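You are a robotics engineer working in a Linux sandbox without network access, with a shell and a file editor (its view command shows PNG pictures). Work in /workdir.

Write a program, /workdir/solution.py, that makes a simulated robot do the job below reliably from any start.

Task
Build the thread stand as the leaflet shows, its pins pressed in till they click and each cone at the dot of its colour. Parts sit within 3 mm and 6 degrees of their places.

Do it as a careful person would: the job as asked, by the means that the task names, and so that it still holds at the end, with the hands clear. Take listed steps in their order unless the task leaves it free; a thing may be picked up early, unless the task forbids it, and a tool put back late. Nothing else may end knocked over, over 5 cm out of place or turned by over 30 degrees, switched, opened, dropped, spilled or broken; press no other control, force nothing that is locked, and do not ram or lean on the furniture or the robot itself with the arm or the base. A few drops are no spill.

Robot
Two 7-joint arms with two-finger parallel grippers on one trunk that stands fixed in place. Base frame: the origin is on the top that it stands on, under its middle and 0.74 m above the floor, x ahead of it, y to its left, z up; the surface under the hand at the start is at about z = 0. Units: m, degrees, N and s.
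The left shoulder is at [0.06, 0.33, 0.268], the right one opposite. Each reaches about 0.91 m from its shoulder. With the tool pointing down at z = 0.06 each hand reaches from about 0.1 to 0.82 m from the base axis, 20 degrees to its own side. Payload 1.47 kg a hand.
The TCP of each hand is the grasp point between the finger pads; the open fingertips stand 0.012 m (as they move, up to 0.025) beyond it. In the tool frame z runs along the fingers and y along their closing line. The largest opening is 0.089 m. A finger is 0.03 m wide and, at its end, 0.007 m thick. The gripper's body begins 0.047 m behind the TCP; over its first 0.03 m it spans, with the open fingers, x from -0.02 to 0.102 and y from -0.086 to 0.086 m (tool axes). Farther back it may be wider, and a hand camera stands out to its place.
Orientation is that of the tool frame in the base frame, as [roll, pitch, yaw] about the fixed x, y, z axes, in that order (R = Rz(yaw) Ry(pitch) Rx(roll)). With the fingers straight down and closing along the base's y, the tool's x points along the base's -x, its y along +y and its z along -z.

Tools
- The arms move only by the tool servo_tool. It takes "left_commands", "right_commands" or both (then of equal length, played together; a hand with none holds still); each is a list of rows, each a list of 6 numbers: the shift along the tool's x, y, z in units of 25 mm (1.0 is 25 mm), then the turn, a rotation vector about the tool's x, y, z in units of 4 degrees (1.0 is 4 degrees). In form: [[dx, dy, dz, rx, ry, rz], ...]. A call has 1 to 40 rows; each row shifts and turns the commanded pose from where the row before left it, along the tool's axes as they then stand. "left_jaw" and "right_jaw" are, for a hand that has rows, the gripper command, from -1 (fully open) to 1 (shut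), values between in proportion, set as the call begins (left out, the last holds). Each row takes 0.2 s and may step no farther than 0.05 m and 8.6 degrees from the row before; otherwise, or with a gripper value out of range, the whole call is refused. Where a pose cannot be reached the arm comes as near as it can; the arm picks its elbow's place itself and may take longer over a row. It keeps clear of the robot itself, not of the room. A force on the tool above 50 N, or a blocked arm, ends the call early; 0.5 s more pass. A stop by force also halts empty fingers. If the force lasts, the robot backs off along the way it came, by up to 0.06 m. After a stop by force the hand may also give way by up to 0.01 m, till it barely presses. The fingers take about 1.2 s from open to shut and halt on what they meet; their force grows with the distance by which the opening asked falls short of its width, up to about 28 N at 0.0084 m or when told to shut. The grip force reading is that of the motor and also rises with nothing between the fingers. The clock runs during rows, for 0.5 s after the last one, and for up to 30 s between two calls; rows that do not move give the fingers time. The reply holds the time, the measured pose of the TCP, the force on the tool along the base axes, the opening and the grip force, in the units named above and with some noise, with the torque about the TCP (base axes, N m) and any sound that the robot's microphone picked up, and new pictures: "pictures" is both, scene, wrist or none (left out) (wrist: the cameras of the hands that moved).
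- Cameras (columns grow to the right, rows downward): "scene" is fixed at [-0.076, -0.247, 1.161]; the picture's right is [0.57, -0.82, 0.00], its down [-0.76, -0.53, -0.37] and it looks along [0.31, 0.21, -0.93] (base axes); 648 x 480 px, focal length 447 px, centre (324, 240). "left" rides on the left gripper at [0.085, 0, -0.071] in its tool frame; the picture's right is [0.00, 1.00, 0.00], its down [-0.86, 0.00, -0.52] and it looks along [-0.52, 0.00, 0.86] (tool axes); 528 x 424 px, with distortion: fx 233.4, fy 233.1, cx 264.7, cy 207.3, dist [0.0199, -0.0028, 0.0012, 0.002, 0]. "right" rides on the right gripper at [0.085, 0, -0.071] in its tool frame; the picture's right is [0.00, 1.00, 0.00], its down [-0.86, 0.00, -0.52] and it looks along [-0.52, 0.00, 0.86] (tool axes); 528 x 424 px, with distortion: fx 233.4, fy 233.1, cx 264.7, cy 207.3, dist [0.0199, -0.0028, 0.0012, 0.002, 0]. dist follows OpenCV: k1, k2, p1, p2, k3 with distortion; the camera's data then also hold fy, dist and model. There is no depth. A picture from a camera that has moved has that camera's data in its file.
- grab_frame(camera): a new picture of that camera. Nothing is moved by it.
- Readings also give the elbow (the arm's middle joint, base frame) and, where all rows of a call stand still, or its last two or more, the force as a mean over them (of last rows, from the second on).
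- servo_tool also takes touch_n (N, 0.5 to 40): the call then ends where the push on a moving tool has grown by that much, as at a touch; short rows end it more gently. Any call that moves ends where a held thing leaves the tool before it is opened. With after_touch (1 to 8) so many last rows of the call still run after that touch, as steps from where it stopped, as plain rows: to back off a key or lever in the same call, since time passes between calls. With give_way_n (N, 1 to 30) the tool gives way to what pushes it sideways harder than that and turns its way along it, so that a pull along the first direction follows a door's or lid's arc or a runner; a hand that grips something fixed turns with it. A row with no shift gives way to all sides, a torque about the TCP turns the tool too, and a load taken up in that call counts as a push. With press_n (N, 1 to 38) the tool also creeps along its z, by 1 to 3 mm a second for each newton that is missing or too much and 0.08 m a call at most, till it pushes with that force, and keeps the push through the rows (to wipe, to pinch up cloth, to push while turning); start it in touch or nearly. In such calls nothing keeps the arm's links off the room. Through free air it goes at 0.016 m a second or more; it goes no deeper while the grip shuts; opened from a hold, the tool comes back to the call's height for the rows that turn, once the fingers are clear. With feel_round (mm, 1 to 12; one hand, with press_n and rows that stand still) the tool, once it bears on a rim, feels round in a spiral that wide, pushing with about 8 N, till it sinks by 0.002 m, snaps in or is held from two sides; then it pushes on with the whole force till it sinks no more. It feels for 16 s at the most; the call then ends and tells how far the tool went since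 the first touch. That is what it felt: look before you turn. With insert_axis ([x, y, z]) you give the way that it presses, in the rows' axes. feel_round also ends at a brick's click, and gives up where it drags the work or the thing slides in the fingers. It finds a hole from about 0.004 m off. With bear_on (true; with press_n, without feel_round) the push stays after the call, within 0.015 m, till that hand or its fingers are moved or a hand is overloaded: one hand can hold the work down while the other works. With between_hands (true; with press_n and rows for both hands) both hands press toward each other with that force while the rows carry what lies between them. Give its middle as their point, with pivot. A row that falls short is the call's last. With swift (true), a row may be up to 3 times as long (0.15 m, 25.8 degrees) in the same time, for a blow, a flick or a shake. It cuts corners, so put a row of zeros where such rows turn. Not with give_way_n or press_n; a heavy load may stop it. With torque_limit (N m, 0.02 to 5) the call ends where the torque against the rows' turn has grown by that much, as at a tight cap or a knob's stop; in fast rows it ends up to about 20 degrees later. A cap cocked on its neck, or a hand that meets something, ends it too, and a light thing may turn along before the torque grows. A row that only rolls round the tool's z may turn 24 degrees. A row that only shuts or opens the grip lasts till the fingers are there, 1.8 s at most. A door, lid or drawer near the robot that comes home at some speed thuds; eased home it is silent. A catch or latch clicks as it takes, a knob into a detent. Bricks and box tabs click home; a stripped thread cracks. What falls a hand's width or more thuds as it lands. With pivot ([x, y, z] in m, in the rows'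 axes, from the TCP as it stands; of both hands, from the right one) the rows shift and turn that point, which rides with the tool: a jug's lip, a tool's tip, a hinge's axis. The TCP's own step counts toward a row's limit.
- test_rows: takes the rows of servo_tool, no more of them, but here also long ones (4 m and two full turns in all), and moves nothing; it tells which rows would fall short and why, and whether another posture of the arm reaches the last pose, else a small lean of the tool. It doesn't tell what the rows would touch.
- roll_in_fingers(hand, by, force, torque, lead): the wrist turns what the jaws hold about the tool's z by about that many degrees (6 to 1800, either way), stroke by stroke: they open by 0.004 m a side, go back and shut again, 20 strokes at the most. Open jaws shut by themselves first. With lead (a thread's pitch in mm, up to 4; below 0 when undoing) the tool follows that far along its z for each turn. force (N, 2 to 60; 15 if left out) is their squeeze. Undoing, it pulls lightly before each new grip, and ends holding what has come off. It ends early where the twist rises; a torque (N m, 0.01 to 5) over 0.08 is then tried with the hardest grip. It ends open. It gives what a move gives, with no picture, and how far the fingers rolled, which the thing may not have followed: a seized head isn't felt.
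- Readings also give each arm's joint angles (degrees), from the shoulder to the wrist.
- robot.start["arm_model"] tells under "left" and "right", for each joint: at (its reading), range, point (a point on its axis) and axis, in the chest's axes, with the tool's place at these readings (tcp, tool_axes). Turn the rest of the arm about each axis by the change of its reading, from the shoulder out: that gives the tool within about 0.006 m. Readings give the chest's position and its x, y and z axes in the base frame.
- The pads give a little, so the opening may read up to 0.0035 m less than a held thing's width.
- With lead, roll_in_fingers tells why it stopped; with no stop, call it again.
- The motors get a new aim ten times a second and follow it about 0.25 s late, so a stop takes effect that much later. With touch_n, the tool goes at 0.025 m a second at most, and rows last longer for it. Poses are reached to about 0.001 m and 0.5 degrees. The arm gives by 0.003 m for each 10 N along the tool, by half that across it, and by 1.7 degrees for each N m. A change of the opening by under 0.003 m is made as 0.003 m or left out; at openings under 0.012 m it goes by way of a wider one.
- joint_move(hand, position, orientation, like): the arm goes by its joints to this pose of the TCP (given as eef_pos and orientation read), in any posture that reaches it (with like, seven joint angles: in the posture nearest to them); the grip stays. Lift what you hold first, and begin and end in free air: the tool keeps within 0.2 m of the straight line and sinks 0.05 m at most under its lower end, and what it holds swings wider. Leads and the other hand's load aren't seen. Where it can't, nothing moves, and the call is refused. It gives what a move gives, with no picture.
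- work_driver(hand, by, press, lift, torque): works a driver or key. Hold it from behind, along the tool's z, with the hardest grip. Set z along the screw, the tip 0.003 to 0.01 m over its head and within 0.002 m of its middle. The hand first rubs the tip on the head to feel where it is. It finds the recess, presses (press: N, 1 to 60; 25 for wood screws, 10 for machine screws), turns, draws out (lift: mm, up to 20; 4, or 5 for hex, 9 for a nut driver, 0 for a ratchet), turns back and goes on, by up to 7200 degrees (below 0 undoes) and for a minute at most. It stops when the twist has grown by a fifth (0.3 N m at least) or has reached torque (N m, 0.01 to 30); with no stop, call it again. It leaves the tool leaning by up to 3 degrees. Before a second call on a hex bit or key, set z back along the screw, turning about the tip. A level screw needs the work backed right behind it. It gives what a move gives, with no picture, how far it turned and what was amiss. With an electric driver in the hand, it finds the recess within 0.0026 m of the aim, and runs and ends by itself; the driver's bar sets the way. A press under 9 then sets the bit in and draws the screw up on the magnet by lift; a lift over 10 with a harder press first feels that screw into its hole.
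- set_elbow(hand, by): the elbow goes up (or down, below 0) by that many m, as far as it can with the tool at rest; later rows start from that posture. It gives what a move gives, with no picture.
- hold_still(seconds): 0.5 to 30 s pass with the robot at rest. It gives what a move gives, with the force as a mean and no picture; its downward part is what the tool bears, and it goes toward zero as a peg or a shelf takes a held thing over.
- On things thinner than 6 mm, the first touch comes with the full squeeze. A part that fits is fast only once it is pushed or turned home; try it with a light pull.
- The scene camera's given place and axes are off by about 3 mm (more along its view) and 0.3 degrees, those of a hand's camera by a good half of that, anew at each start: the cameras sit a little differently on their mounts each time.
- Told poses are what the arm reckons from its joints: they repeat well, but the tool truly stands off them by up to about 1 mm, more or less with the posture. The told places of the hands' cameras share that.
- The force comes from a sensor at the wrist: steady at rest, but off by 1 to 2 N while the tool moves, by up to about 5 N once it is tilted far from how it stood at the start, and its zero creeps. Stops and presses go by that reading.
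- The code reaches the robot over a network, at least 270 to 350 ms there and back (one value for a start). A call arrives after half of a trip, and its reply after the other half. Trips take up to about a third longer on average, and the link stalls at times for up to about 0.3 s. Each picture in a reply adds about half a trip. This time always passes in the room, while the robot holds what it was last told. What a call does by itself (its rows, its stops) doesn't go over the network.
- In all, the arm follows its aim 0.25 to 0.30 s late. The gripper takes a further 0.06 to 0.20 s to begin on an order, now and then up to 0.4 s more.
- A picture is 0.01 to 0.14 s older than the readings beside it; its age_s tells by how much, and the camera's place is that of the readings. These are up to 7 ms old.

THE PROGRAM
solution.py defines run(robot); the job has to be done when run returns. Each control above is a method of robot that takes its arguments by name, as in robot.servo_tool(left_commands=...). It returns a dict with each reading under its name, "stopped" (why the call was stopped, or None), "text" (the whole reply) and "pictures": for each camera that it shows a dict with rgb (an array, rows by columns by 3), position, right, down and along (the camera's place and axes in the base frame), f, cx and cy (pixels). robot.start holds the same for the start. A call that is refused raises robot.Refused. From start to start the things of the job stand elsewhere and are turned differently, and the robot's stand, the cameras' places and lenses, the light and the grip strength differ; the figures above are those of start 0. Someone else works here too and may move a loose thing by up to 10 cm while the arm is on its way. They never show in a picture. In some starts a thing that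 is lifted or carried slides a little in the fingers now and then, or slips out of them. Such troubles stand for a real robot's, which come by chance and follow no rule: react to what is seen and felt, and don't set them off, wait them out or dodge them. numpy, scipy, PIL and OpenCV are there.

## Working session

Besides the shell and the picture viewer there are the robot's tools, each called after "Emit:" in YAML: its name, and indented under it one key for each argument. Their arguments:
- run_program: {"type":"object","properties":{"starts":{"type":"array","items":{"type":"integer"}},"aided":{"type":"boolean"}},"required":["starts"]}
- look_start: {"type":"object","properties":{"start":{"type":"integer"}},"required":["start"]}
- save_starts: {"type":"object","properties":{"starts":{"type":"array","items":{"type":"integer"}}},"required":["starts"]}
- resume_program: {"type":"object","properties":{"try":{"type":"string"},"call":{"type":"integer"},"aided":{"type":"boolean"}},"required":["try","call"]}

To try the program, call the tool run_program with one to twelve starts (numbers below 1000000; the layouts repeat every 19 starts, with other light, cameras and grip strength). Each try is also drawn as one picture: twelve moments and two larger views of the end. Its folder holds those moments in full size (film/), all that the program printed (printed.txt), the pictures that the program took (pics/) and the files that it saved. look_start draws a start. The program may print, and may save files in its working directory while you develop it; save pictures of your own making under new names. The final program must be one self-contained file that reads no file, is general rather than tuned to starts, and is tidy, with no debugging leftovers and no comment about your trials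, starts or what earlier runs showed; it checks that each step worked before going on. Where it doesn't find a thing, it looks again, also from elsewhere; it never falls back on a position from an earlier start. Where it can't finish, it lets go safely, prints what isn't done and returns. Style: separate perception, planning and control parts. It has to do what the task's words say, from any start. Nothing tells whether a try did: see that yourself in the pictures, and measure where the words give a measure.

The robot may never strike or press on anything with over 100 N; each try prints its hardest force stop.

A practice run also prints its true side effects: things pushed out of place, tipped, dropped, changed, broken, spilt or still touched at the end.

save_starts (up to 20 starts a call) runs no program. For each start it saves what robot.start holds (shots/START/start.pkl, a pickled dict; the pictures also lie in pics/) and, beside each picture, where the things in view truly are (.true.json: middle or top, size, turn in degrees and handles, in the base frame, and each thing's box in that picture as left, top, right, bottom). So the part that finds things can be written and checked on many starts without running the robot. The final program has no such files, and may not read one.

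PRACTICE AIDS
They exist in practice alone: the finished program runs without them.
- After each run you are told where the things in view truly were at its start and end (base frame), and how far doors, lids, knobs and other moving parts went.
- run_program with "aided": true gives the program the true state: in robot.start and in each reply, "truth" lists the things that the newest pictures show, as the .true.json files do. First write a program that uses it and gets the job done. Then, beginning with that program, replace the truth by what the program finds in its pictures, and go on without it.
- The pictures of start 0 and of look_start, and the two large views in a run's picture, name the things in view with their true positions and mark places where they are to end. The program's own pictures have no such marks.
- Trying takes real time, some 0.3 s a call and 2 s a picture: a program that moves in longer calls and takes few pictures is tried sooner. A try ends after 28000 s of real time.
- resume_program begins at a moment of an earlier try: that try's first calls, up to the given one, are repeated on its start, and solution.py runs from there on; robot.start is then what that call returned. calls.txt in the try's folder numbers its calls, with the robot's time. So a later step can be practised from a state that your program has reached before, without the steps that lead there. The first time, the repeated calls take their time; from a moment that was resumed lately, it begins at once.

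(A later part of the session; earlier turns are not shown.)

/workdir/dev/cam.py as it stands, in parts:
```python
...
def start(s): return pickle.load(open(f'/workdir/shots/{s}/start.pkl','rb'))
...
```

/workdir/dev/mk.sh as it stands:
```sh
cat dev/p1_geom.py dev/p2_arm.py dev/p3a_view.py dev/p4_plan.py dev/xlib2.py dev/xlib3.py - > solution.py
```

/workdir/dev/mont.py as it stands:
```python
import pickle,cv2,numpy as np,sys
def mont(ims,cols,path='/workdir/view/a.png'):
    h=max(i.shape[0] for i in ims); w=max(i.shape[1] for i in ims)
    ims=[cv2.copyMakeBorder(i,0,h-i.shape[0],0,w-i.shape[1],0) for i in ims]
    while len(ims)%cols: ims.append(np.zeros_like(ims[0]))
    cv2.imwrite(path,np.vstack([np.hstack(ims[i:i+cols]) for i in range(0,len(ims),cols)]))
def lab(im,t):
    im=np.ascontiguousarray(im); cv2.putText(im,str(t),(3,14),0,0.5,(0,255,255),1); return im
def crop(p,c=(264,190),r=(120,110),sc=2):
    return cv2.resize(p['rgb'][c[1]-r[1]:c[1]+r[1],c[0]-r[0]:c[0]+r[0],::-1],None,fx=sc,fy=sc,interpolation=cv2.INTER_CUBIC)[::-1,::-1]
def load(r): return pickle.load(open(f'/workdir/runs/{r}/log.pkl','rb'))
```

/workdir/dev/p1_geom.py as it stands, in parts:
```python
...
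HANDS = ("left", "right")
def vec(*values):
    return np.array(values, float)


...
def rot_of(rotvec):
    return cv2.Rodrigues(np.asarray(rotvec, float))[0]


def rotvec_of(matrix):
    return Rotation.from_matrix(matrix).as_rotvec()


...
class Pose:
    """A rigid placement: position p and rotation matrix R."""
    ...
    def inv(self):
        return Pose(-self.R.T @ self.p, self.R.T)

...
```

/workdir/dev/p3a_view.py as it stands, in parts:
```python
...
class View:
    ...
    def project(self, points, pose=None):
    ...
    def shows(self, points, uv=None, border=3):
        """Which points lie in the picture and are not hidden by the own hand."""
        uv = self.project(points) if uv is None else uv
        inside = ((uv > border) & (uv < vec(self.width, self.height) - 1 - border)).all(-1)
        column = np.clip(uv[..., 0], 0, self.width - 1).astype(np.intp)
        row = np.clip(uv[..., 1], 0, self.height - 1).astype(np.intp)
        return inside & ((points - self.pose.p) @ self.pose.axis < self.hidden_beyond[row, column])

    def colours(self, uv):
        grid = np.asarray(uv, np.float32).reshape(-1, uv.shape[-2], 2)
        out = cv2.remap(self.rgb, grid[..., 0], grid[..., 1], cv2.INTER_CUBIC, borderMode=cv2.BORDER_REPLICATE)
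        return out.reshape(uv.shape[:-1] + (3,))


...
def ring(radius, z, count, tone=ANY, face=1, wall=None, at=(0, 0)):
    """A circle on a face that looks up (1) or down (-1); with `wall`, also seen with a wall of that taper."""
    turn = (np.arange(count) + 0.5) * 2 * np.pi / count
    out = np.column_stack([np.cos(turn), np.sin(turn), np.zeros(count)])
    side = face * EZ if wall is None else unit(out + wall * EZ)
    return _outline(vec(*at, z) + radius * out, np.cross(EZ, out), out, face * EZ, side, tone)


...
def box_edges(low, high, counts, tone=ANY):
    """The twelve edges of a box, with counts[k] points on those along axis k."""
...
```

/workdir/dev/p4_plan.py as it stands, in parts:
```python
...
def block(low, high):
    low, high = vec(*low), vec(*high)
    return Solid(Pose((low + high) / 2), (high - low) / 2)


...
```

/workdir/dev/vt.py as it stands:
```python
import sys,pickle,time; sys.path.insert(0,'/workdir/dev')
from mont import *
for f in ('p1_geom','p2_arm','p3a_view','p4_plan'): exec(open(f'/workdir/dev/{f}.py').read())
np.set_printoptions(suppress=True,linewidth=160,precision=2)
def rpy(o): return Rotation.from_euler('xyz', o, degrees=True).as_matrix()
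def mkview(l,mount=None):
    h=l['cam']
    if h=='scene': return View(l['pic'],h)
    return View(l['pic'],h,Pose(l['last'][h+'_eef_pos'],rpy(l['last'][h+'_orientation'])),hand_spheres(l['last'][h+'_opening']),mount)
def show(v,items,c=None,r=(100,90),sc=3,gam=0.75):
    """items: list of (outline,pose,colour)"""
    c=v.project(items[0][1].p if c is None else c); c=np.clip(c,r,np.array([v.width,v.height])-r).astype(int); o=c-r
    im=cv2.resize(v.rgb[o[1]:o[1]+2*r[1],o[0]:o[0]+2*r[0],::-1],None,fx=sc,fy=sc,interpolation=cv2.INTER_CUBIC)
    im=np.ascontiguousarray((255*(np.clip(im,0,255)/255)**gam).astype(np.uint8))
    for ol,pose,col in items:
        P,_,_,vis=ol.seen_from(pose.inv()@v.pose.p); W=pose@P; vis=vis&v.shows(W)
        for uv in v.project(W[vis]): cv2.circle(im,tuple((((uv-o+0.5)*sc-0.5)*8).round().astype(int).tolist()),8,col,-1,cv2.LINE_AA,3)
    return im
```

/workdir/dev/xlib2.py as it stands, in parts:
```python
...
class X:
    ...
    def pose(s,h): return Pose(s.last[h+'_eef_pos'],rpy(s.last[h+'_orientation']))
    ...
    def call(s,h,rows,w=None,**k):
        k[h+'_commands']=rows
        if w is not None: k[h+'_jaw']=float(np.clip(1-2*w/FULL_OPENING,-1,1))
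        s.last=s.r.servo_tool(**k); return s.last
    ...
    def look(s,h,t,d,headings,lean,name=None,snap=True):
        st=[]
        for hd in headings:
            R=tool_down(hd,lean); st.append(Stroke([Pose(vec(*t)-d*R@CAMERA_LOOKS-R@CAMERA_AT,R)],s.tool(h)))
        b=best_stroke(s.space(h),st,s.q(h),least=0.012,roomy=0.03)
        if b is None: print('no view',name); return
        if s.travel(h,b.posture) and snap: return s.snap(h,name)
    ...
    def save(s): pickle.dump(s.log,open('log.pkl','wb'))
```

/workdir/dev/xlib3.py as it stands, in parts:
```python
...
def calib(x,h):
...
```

View /workdir/view/a.png

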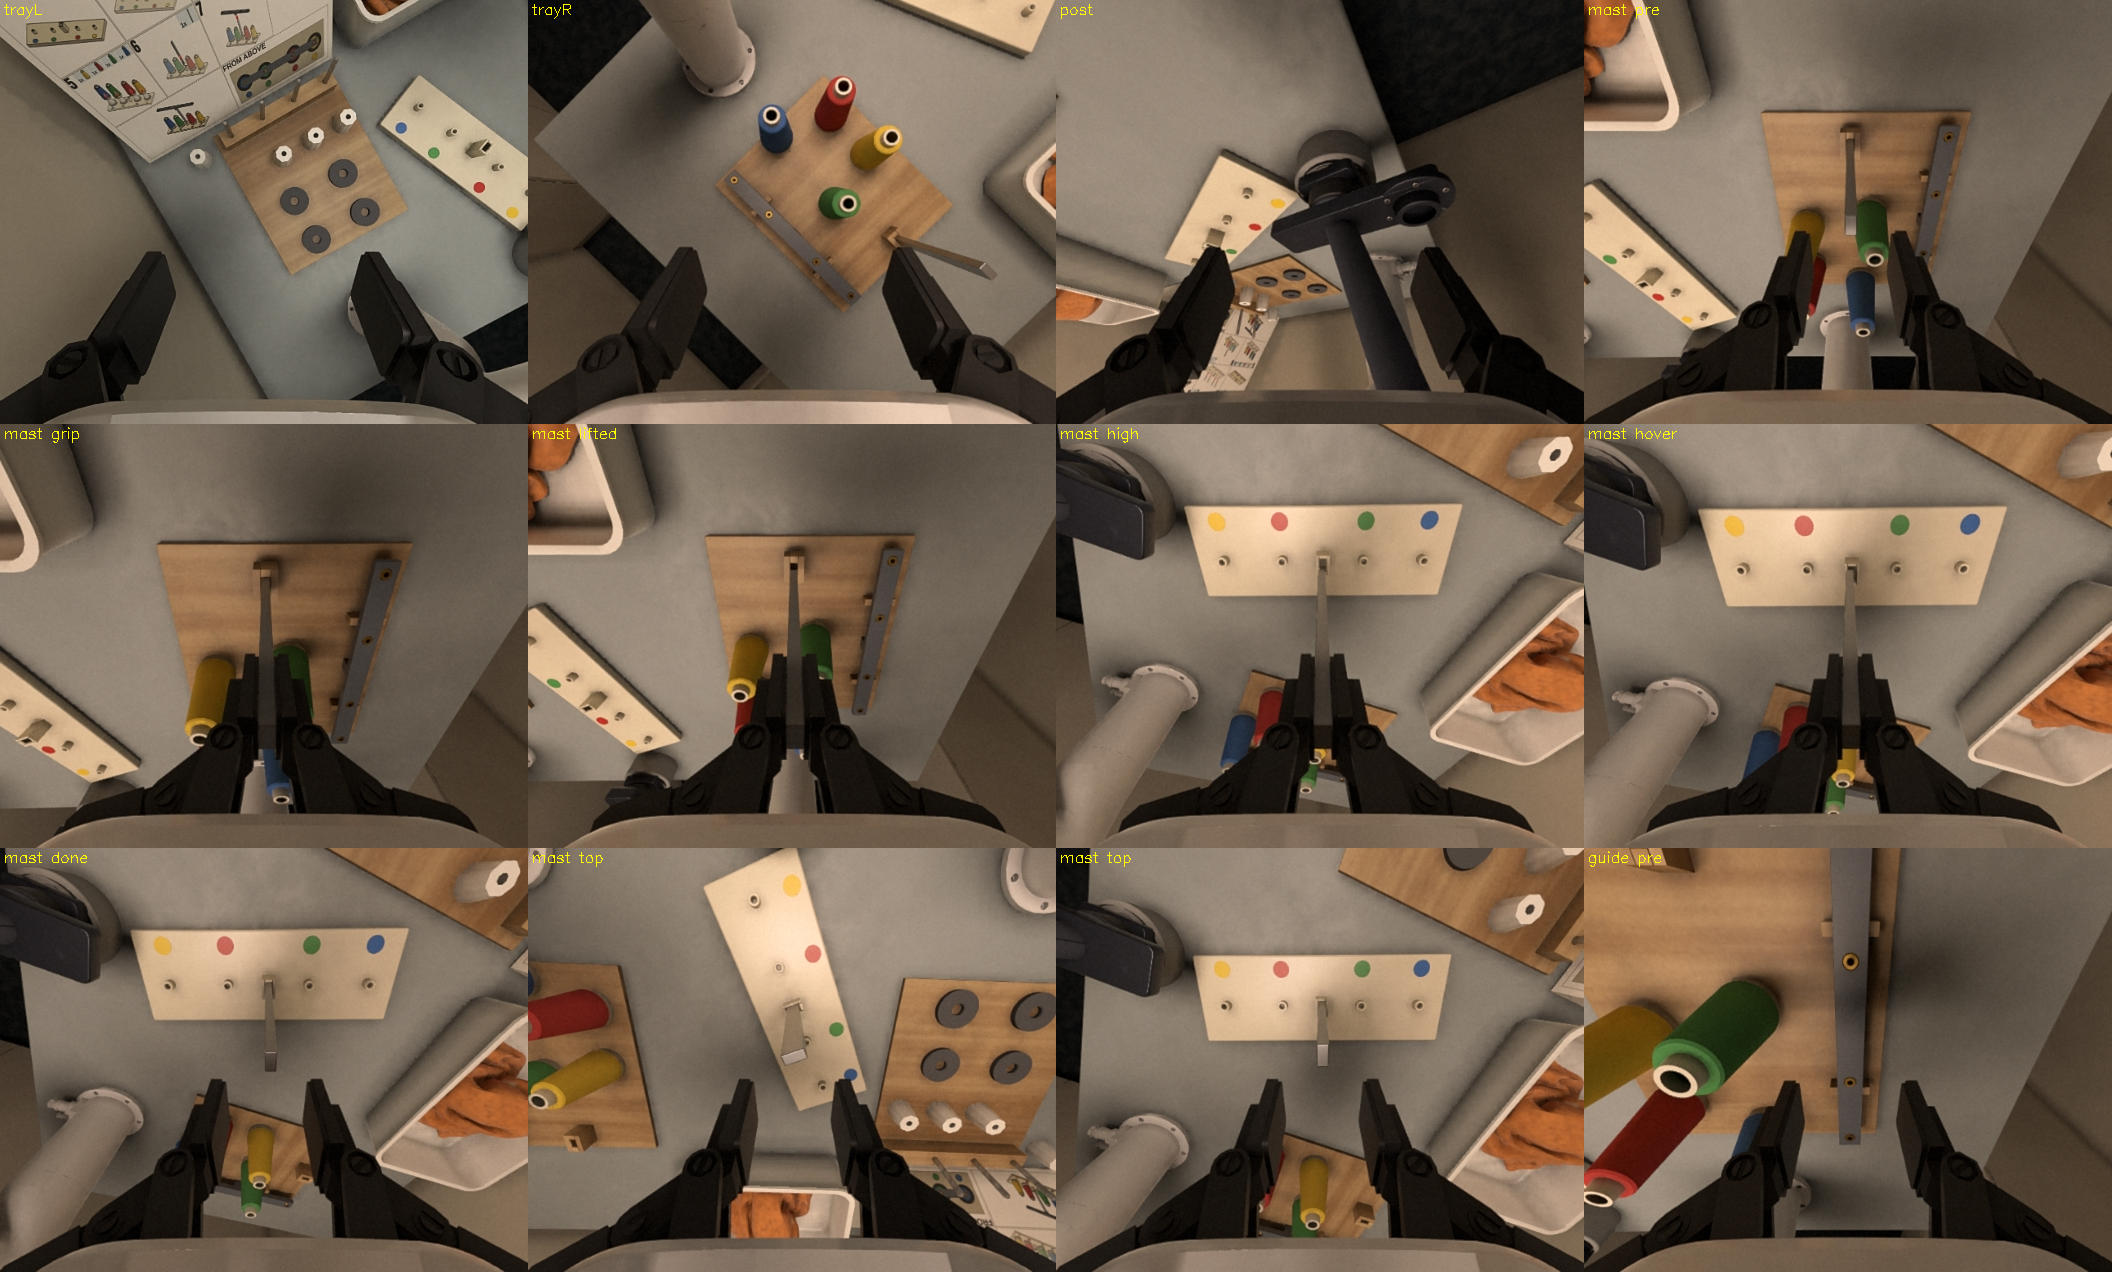

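View /workdir/view/b.png

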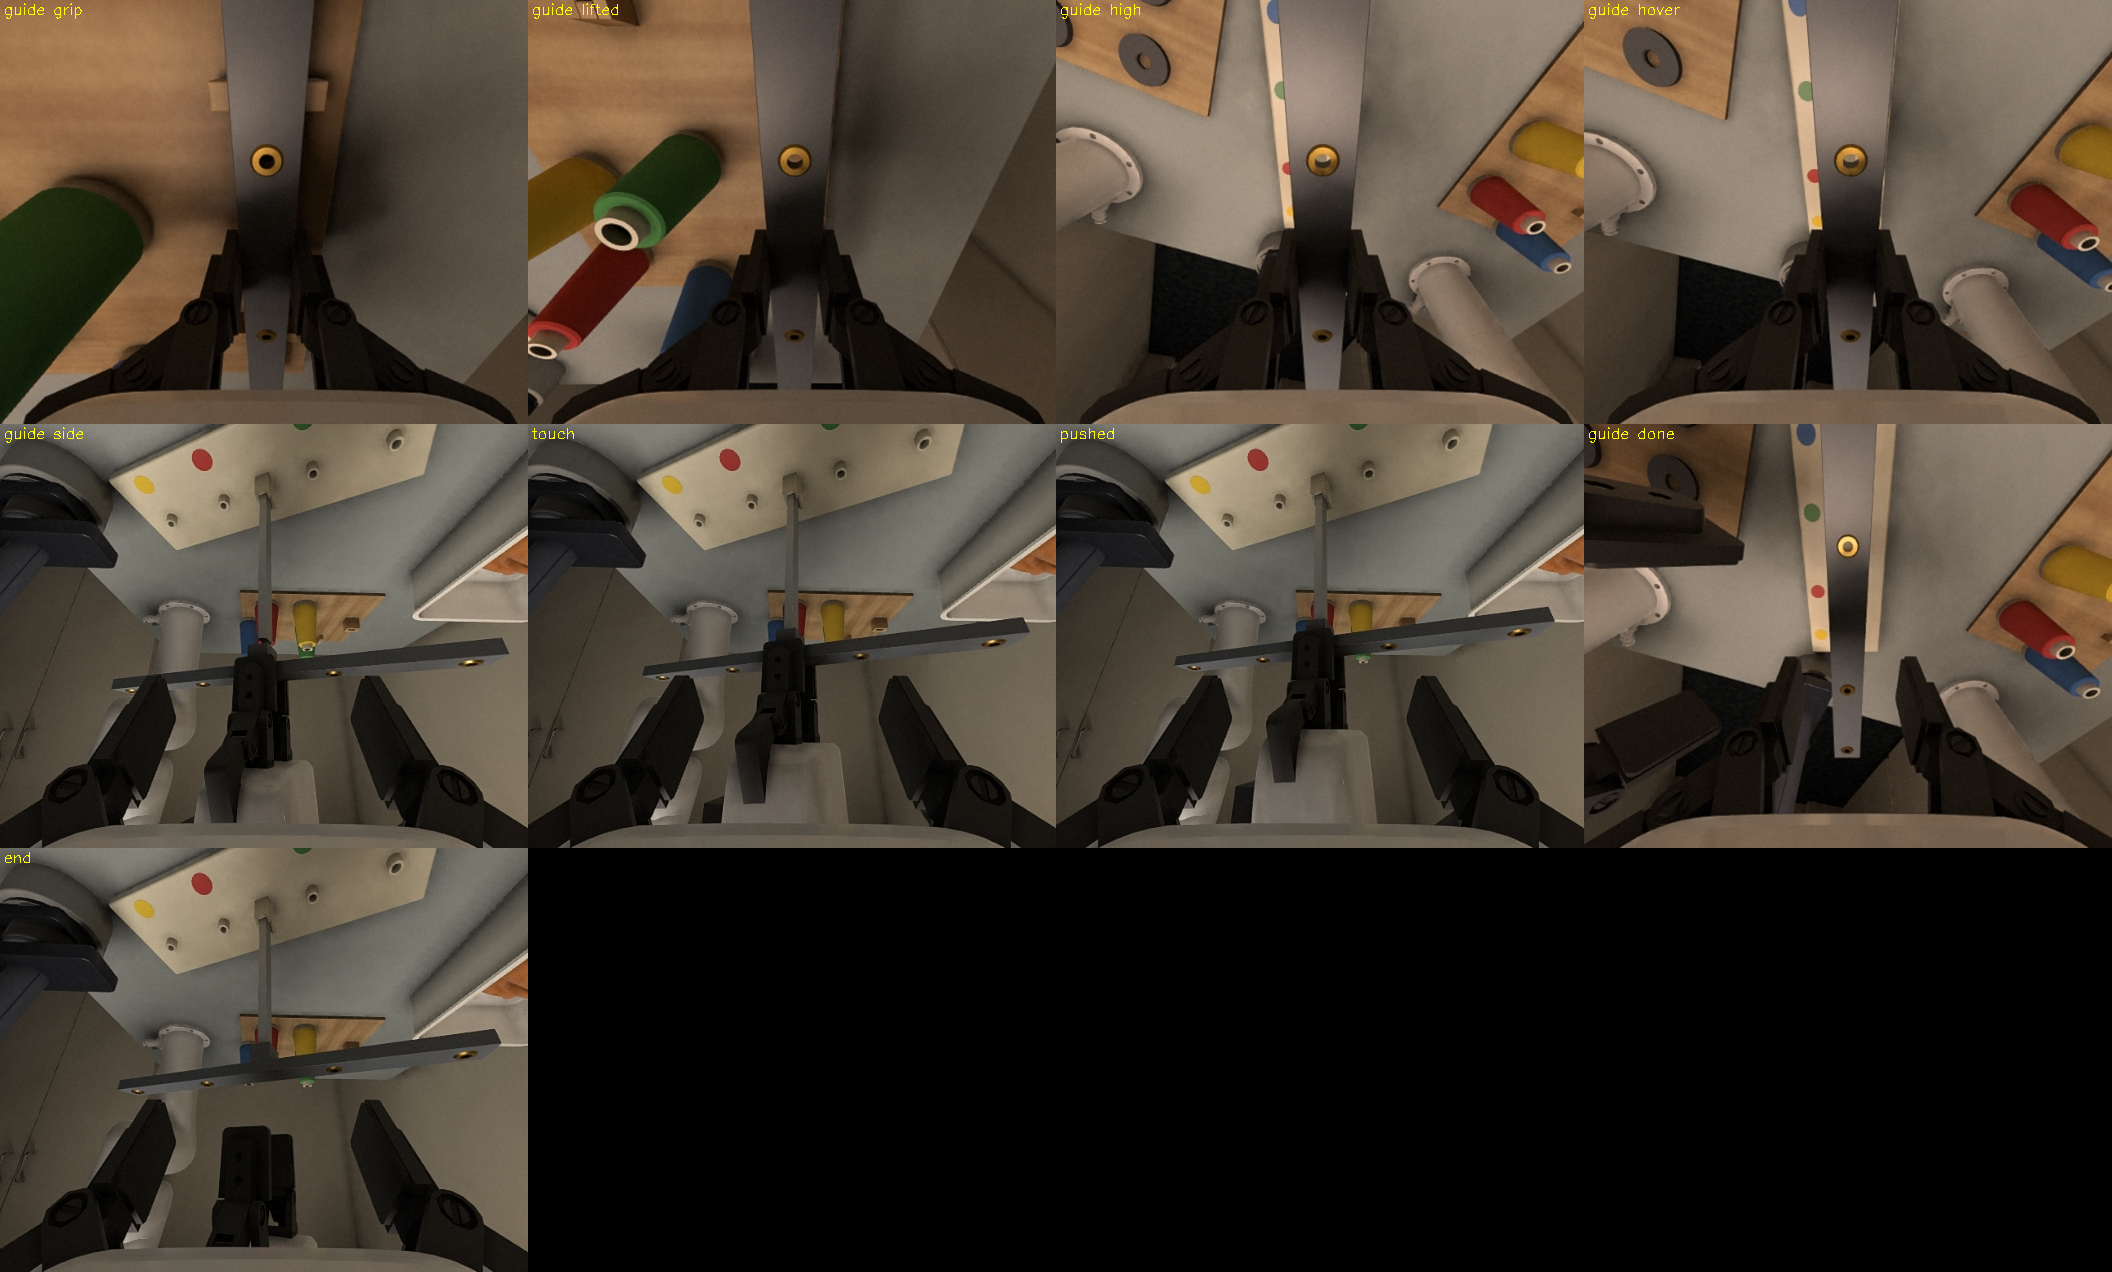

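```bash
cd /workdir
cat > /tmp/a.py <<'E'
exec(open('/workdir/dev/vt.py').read())
L=load('009_start7'); L5=load('009_start5')
V=[mkview(l) for l in L+L5 if l['name'] in('post','mast high','guide side','cal','mast done')]
ims=[]
def boxo(lo,hi): return box_edges(lo,hi,(14,8,3))
O=boxo((-0.125,-0.035,0.088),(0.085,0.035,0.104))+ring(0.05,0.0,30,wall=0,at=(0.005,0))+ring(0.05,0.045,30,wall=0,at=(0.005,0))
for v in V:
    uv=v.project(vec(0.07,0,0.1))
    if v.shows(vec(0.07,0,0.1)[None])[0]: ims.append(show(v,[(O,Pose(),(0,255,0))],c=vec(0.03,0,0.08),r=(130,110),sc=2,gam=0.5))
mont(ims[:8],4)
E
python3 /tmp/a.py
```

```text
(no output)
```

View /workdir/view/a.png

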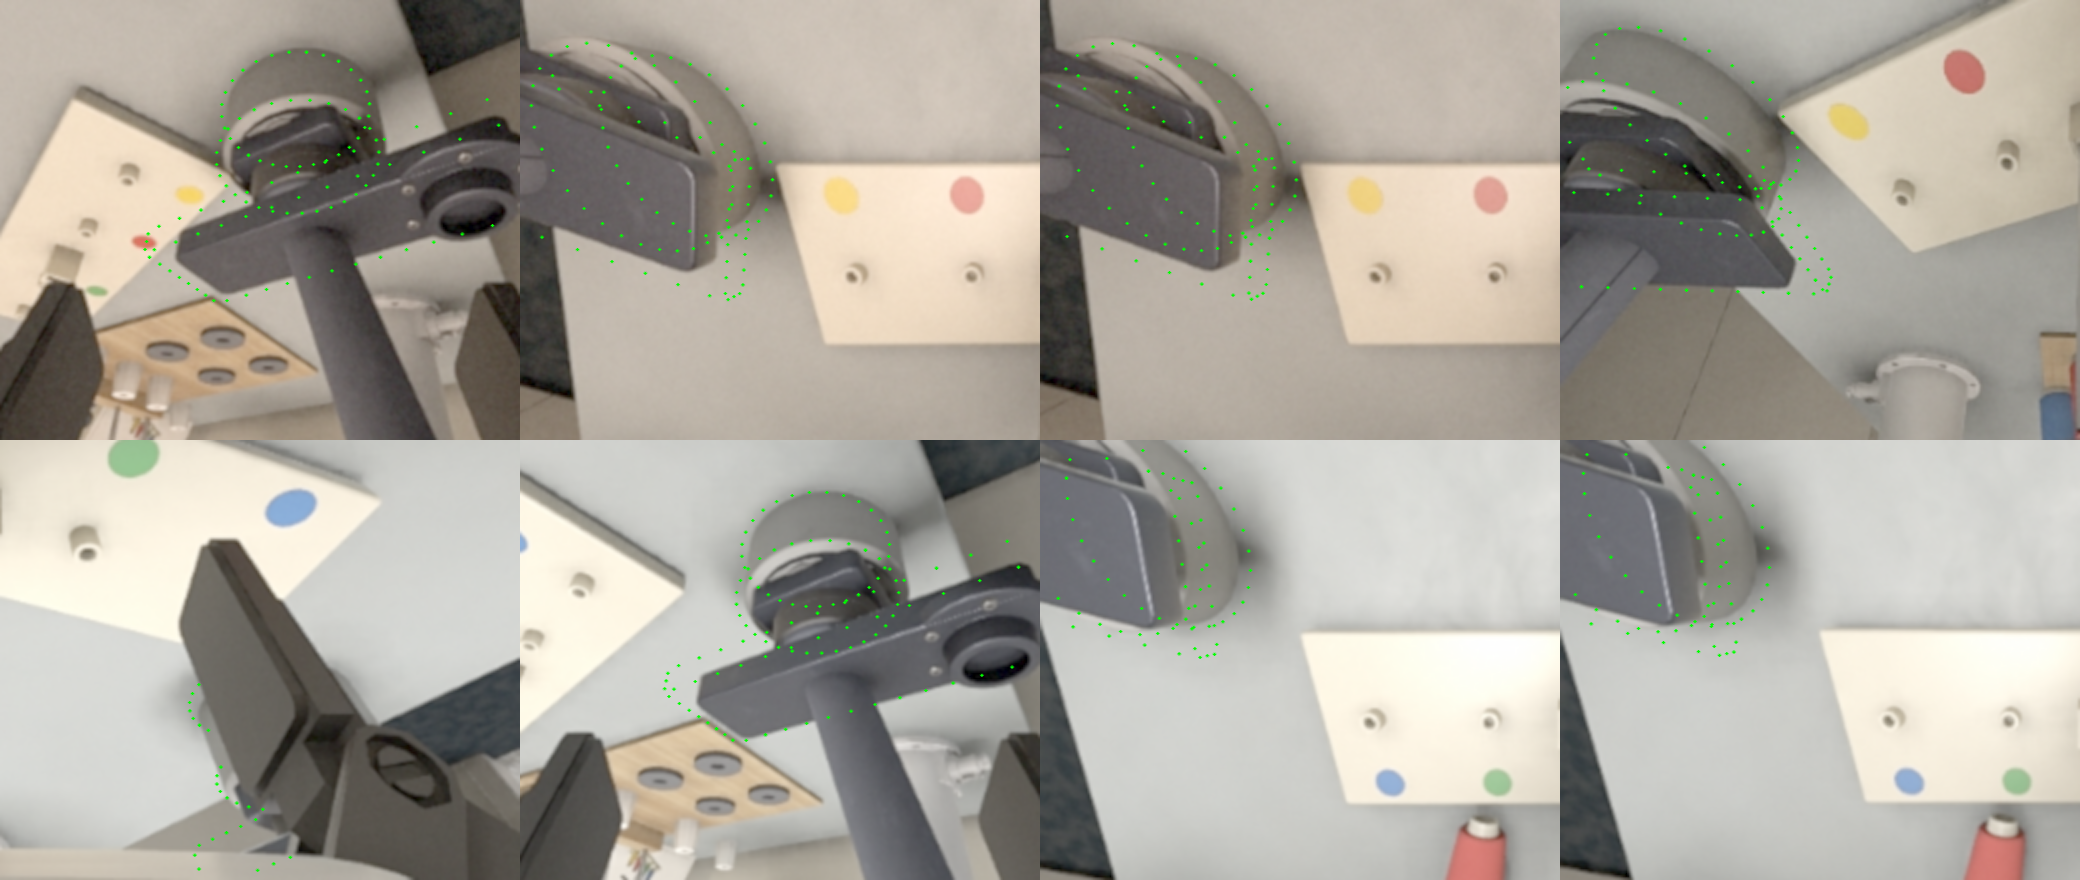

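```bash
cd /workdir
cat > /tmp/a.py <<'E'
exec(open('/workdir/dev/vt.py').read())
seen={}
for run in ('009_start7','009_start5','007_start5','005_start5','005_start2'):
    L=load(run); print(run,[(i,l['name']) for i,l in enumerate(L)] if run.startswith('005') else '')
    for l in L:
        for t in l.get('truth') or []:
            if t['name'] not in seen or 'board' in t['name'] and seen[t['name']]!=run: seen[t['name']]=run; print(run,t)
E
python3 /tmp/a.py | cut -c1-900; python3 - <<'E'
import pickle,numpy as np
for s in range(19):
    d=pickle.load(open(f'/workdir/shots/{s}/start.pkl','rb')); print(s,d['left_eef_pos'],d['left_orientation'],d['right_eef_pos'],d['right_orientation'])
E
```

```text
009_start7 
009_start7 {'name': 'thread stand base', 'centre': [0.246, 0.03, 0.024], 'size': [0.345, 0.12, 0.047], 'yaw': -157.0, 'tilt': 0, 'foot_top_z': [0.0, 0.047]}
009_start7 {'name': 'felt pad', 'centre': [0.245, 0.37, 0.013], 'size': [0.054, 0.054, 0.008], 'yaw': -90.0, 'tilt': 0, 'foot_top_z': [0.009, 0.017]}
009_start7 {'name': 'cone holder', 'centre': [0.497, 0.489, 0.02], 'size': [0.037, 0.039, 0.04], 'yaw': 92.0, 'tilt': 0, 'foot_top_z': [0.0, 0.04]}
009_start7 {'name': 'blue overlocking cone', 'centre': [0.226, -0.355, 0.064], 'size': [0.053, 0.056, 0.11], 'yaw': -154.0, 'tilt': 0, 'foot_top_z': [0.009, 0.119]}
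009_start7 {'name': 'green overlocking cone', 'centre': [0.375, -0.365, 0.064], 'size': [0.053, 0.056, 0.11], 'yaw': -90.0, 'tilt': 0, 'foot_top_z': [0.009, 0.119]}
009_start7 {'name': 'red overlocking cone', 'centre': [0.265, -0.265, 0.064], 'size': [0.053, 0.056, 0.11], 'yaw': -90.0, 'tilt': 0, 'foot_top_z': [0.009, 0.119]}
009_start7 {'name': 'yellow overlocking cone', 'centre': [0.354, -0.267, 0.064], 'size': [0.053, 0.056, 0.11], 'yaw': 132.0, 'tilt': 0, 'foot_top_z': [0.009, 0.119]}
009_start7 {'name': 'guide mast', 'centre': [0.49, -0.335, 0.109], 'size': [0.008, 0.016, 0.2], 'yaw': -90.0, 'tilt': 0, 'foot_top_z': [0.009, 0.209]}
009_start7 {'name': 'thread guide', 'centre': [0.365, -0.456, 0.023], 'size': [0.296, 0.025, 0.026], 'yaw': 0.0, 'tilt': 0, 'foot_top_z': [0.01, 0.036]}
009_start7 {'name': 'spool pin', 'centre': [0.5, 0.415, 0.057], 'size': [0.009, 0.009, 0.097], 'yaw': -90.0, 'tilt': 0, 'foot_top_z': [0.009, 0.106]}
009_start5 
007_start5 
005_start5 [(0, 'tray'), (1, 'trayR'), (2, 'lying top'), (3, 'lying bottom'), (4, 'cone top'), (5, 'cone side'), (6, 'guide top'), (7, 'guide side')]
005_start2 [(0, 'tray'), (1, 'trayR'), (2, 'guide top'), (3, 'guide side'), (4, 'guide end'), (5, 'mast'), (6, 'mast top'), (7, 'base top'), (8, 'base top near'), (9, 'base side'), (10, 'base end'), (11, 'holder top'), (12, 'holder side'), (13, 'pad top'), (14, 'pad side')]
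0 [0.3866, 0.2541, 0.3524] [180.0, 0.0, 179.9] [0.455, -0.0849, 0.273] [180.0, 0.0, 180.0]
1 [0.4124, 0.2097, 0.3197] [-179.9, 0.0, 179.9] [0.3817, -0.0876, 0.344] [180.0, 0.0, 180.0]
2 [0.4005, 0.2325, 0.3166] [-179.9, 0.0, -180.0] [0.4422, -0.1369, 0.2435] [-180.0, 0.0, 180.0]
3 [0.3587, 0.1584, 0.321] [-180.0, 0.0, -180.0] [0.3641, -0.1431, 0.3238] [179.9, 0.1, -180.0]
4 [0.4361, 0.4693, 0.3011] [180.0, 0.0, -179.9] [0.3859, 0.0675, 0.3211] [-180.0, 0.0, 180.0]
5 [0.3928, 0.2446, 0.3086] [-180.0, 0.0, -180.0] [0.3869, -0.059, 0.2796] [180.0, 0.0, -180.0]
6 [0.3548, 0.1653, 0.3301] [180.0, 0.0, -180.0] [0.4316, -0.1672, 0.2679] [-179.9, 0.0, 179.9]
7 [0.3679, 0.2817, 0.3493] [-180.0, 0.0, -180.0] [0.3875, -0.0564, 0.325] [180.0, 0.0, 180.0]
8 [0.3511, 0.4842, 0.3524] [-180.0, 0.0, 179.9] [0.3905, 0.0301, 0.2876] [180.0, 0.0, 180.0]
9 [0.3857, 0.5116, 0.297] [-180.0, -0.1, 179.9] [0.4589, 0.0603, 0.2642] [180.0, 0.0, 179.9]
10 [0.3866, 0.4067, 0.3372] [180.0, -0.1, 179.9] [0.4923, 0.0266, 0.2497] [179.9, -0.1, 179.9]
11 [0.3653, 0.1387, 0.3311] [-180.0, -0.1, 179.9] [0.4096, -0.2158, 0.3213] [-180.0, 0.1, 179.9]
12 [0.3868, 0.3685, 0.292] [-180.0, 0.1, -180.0] [0.5497, -0.3305, 0.2916] [180.0, 0.0, 180.0]
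13 [0.3798, 0.0956, 0.3075] [180.0, 0.0, -180.0] [0.3516, -0.173, 0.3311] [179.9, 0.0, 179.9]
14 [0.3835, 0.2591, 0.2866] [180.0, 0.0, -180.0] [0.3893, -0.0434, 0.3264] [180.0, 0.0, 180.0]
15 [0.3507, 0.5115, 0.3525] [180.0, 0.0, -180.0] [0.4623, 0.0232, 0.3213] [-180.0, 0.0, 180.0]
16 [0.374, 0.116, 0.3162] [-180.0, 0.0, -180.0] [0.4079, -0.2182, 0.2652] [180.0, 0.0, 179.9]
17 [0.4298, 0.1724, 0.2567] [180.0, 0.0, 179.9] [0.4181, -0.2852, 0.3245] [180.0, 0.0, 179.9]
18 [0.3822, 0.2617, 0.2921] [-180.0, 0.0, -180.0] [0.3725, -0.1208, 0.3285] [180.0, 0.0, 179.9]
```

```bash
cd /workdir; cat >> dev/vt.py <<'E'
def orth(v,z,x0,x1,y0,y1,res,grid=0.05,gam=0.7,frame=None):
    xs=np.arange(x1,x0,-res); ys=np.arange(y1,y0,-res)
    P=np.stack(list(np.meshgrid(xs,ys,indexing='ij'))+[np.full((len(xs),len(ys)),z)],-1)
    if frame is not None: P=frame@P
    im=np.ascontiguousarray((255*(np.clip(v.colours(v.project(P)),0,255)/255)**gam).astype(np.uint8)[...,::-1])
    for x in np.arange(np.ceil(x0/grid)*grid,x1,grid):
        r=int(round((x1-x)/res)); cv2.putText(im,'%d'%round(x*1e3),(0,r),0,0.4,(255,0,0),1)
        for y in np.arange(np.ceil(y0/grid)*grid,y1,grid):
            c=int(round((y1-y)/res)); cv2.drawMarker(im,(c,r),(255,0,0),0,7); cv2.putText(im,'%d'%round(y*1e3),(c,12),0,0.4,(255,0,0),1)
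    return im
E
cat > /tmp/a.py <<'E'
exec(open('/workdir/dev/vt.py').read())
L=load('009_start7'); N={l['name']:l for l in L}
M=Pose(vec(-0.43,0.29,1.05)/1e3,rot_of(vec(-0.49,0.1,2.41)/1e3))
a=orth(mkview(N['trayL']),0.009,-0.2,0.2,-0.18,0.18,0.0005,frame=Pose((0.365,0.315,0)))
b=orth(mkview(N['trayR'],M),0.009,-0.2,0.2,-0.18,0.18,0.0005,frame=Pose((0.365,-0.335,0)))
c=orth(mkview(N['mast top'] if 0 else L[13],M),0.009,-0.2,0.2,-0.18,0.18,0.0005,frame=Pose((0.365,0.315,0)))
mont([a,b,c],3)
E
python3 /tmp/a.py
```

```text
(no output)
```

View /workdir/view/a.png

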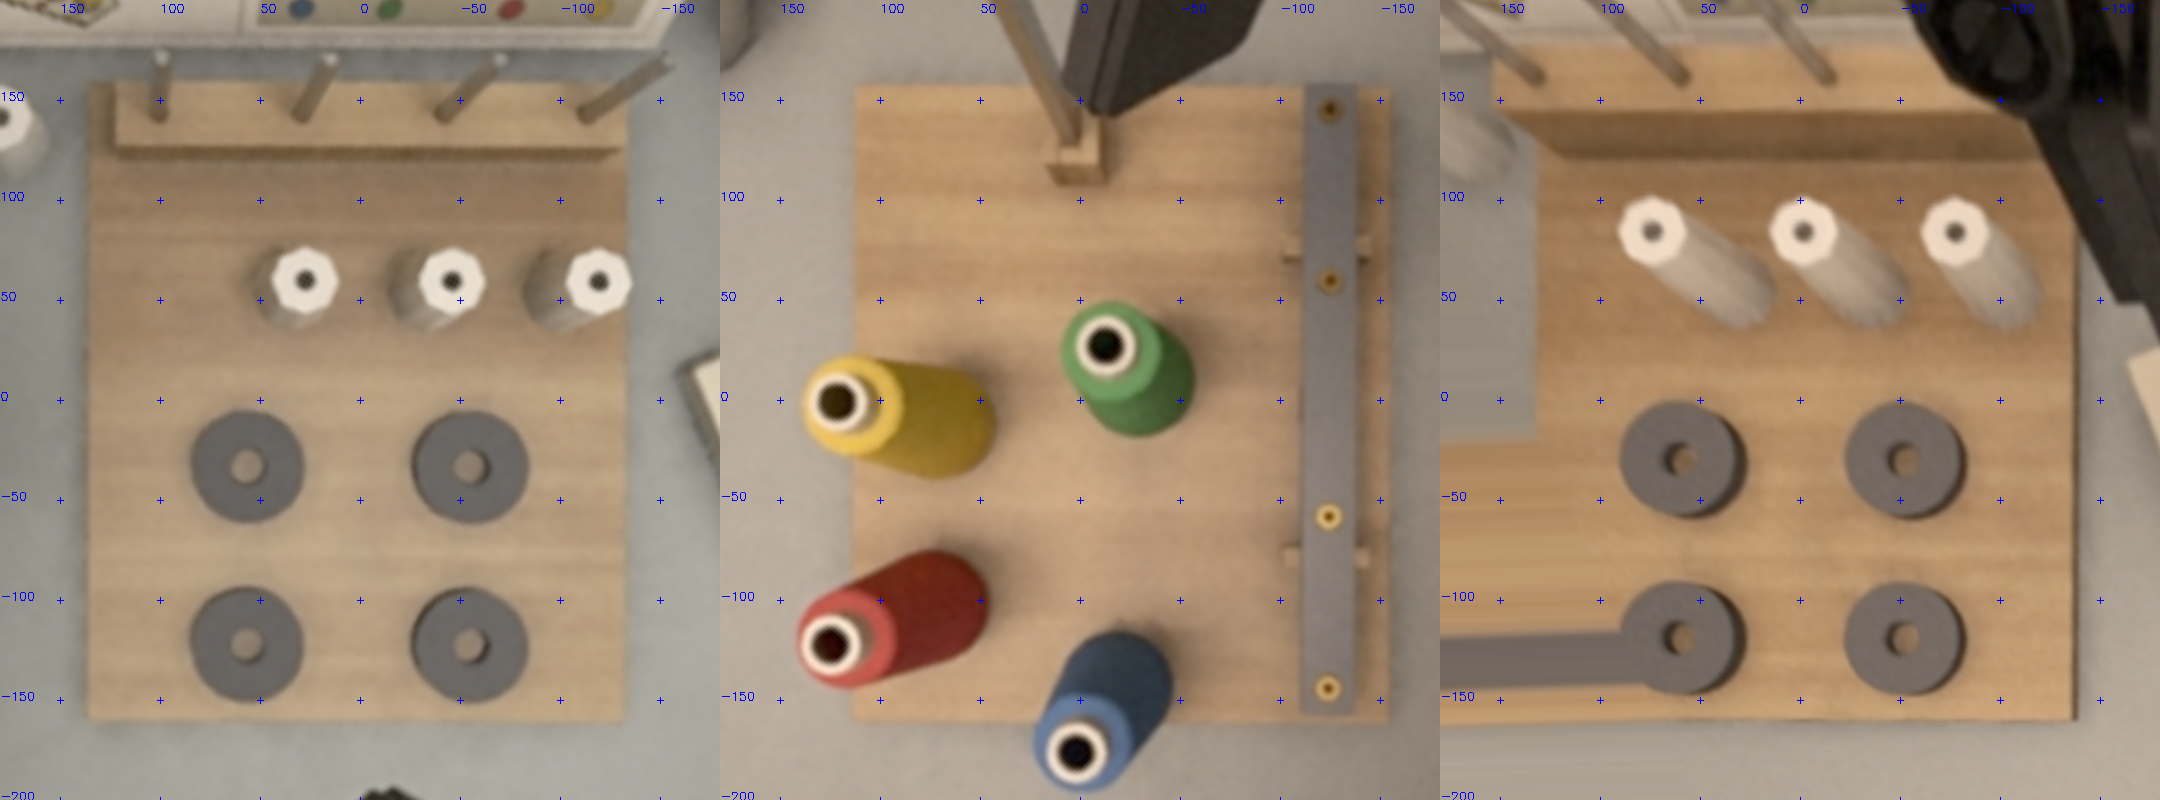

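```bash
cd /workdir
sh dev/mk.sh <<'E'
def run(robot):
    x=X(robot); A=range(0,360,15); T=x.things; dx,dy=x.dx,x.dy
    for c,p in robot.start['pictures'].items(): x.log.append(dict(name='start',cam=c,pic=p,last={k:v for k,v in robot.start.items() if k not in('pictures','truth','arm_model')},truth=robot.start['truth']))
    x.look('left',(0.33+dx,0.25+dy,0),0.45,A,31,'wide')
    x.look('right',(0.3,-0.3,0),0.45,A,31,'wide')
    for o in ((-0.09,-0.1),(-0.09,0.12),(0.06,0)): x.look('right',(0.365+dx+o[0],-0.405+dy+o[1],0),0.34,A,31,'scan')
    calib(x,'right')
    x.look('right',(0.3,-0.5+dy,0),0.45,A,31,'park')
    calib(x,'left')
    for o in ((-0.03,0),(0.05,0.15),(0.05,-0.05)): x.look('left',(0.365+dx+o[0],0.265+dy+o[1],0),0.34,A,31,'scan')
    for h in HANDS:
        P=x.pose(h); out=[]
        for k in range(8):
            x.call(h,[[0]*6] if k<4 else [[0.012,0,0,0,0,0]]); d=P.inv()@x.pose(h); out.append(np.r_[d.p*1e3,np.degrees(rotvec_of(d.R))].round(2).tolist())
        for k in range(4):
            x.call(h,[[0,0,(-1)**(k+1)*0.8,0,0,0]]*2); d=P.inv()@x.pose(h); out.append(np.r_[d.p*1e3,np.degrees(rotvec_of(d.R))].round(2).tolist())
        open('servo.txt','a').write('\n'.join(map(str,out))+'\n\n')
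_run=run
def run(robot):
    global X
    X0=X; keep=[]
    def X(r): keep.append(X0(r)); return keep[0]
    try: _run(robot)
    finally: keep[0].save()
E
```

```text
(no output)
```

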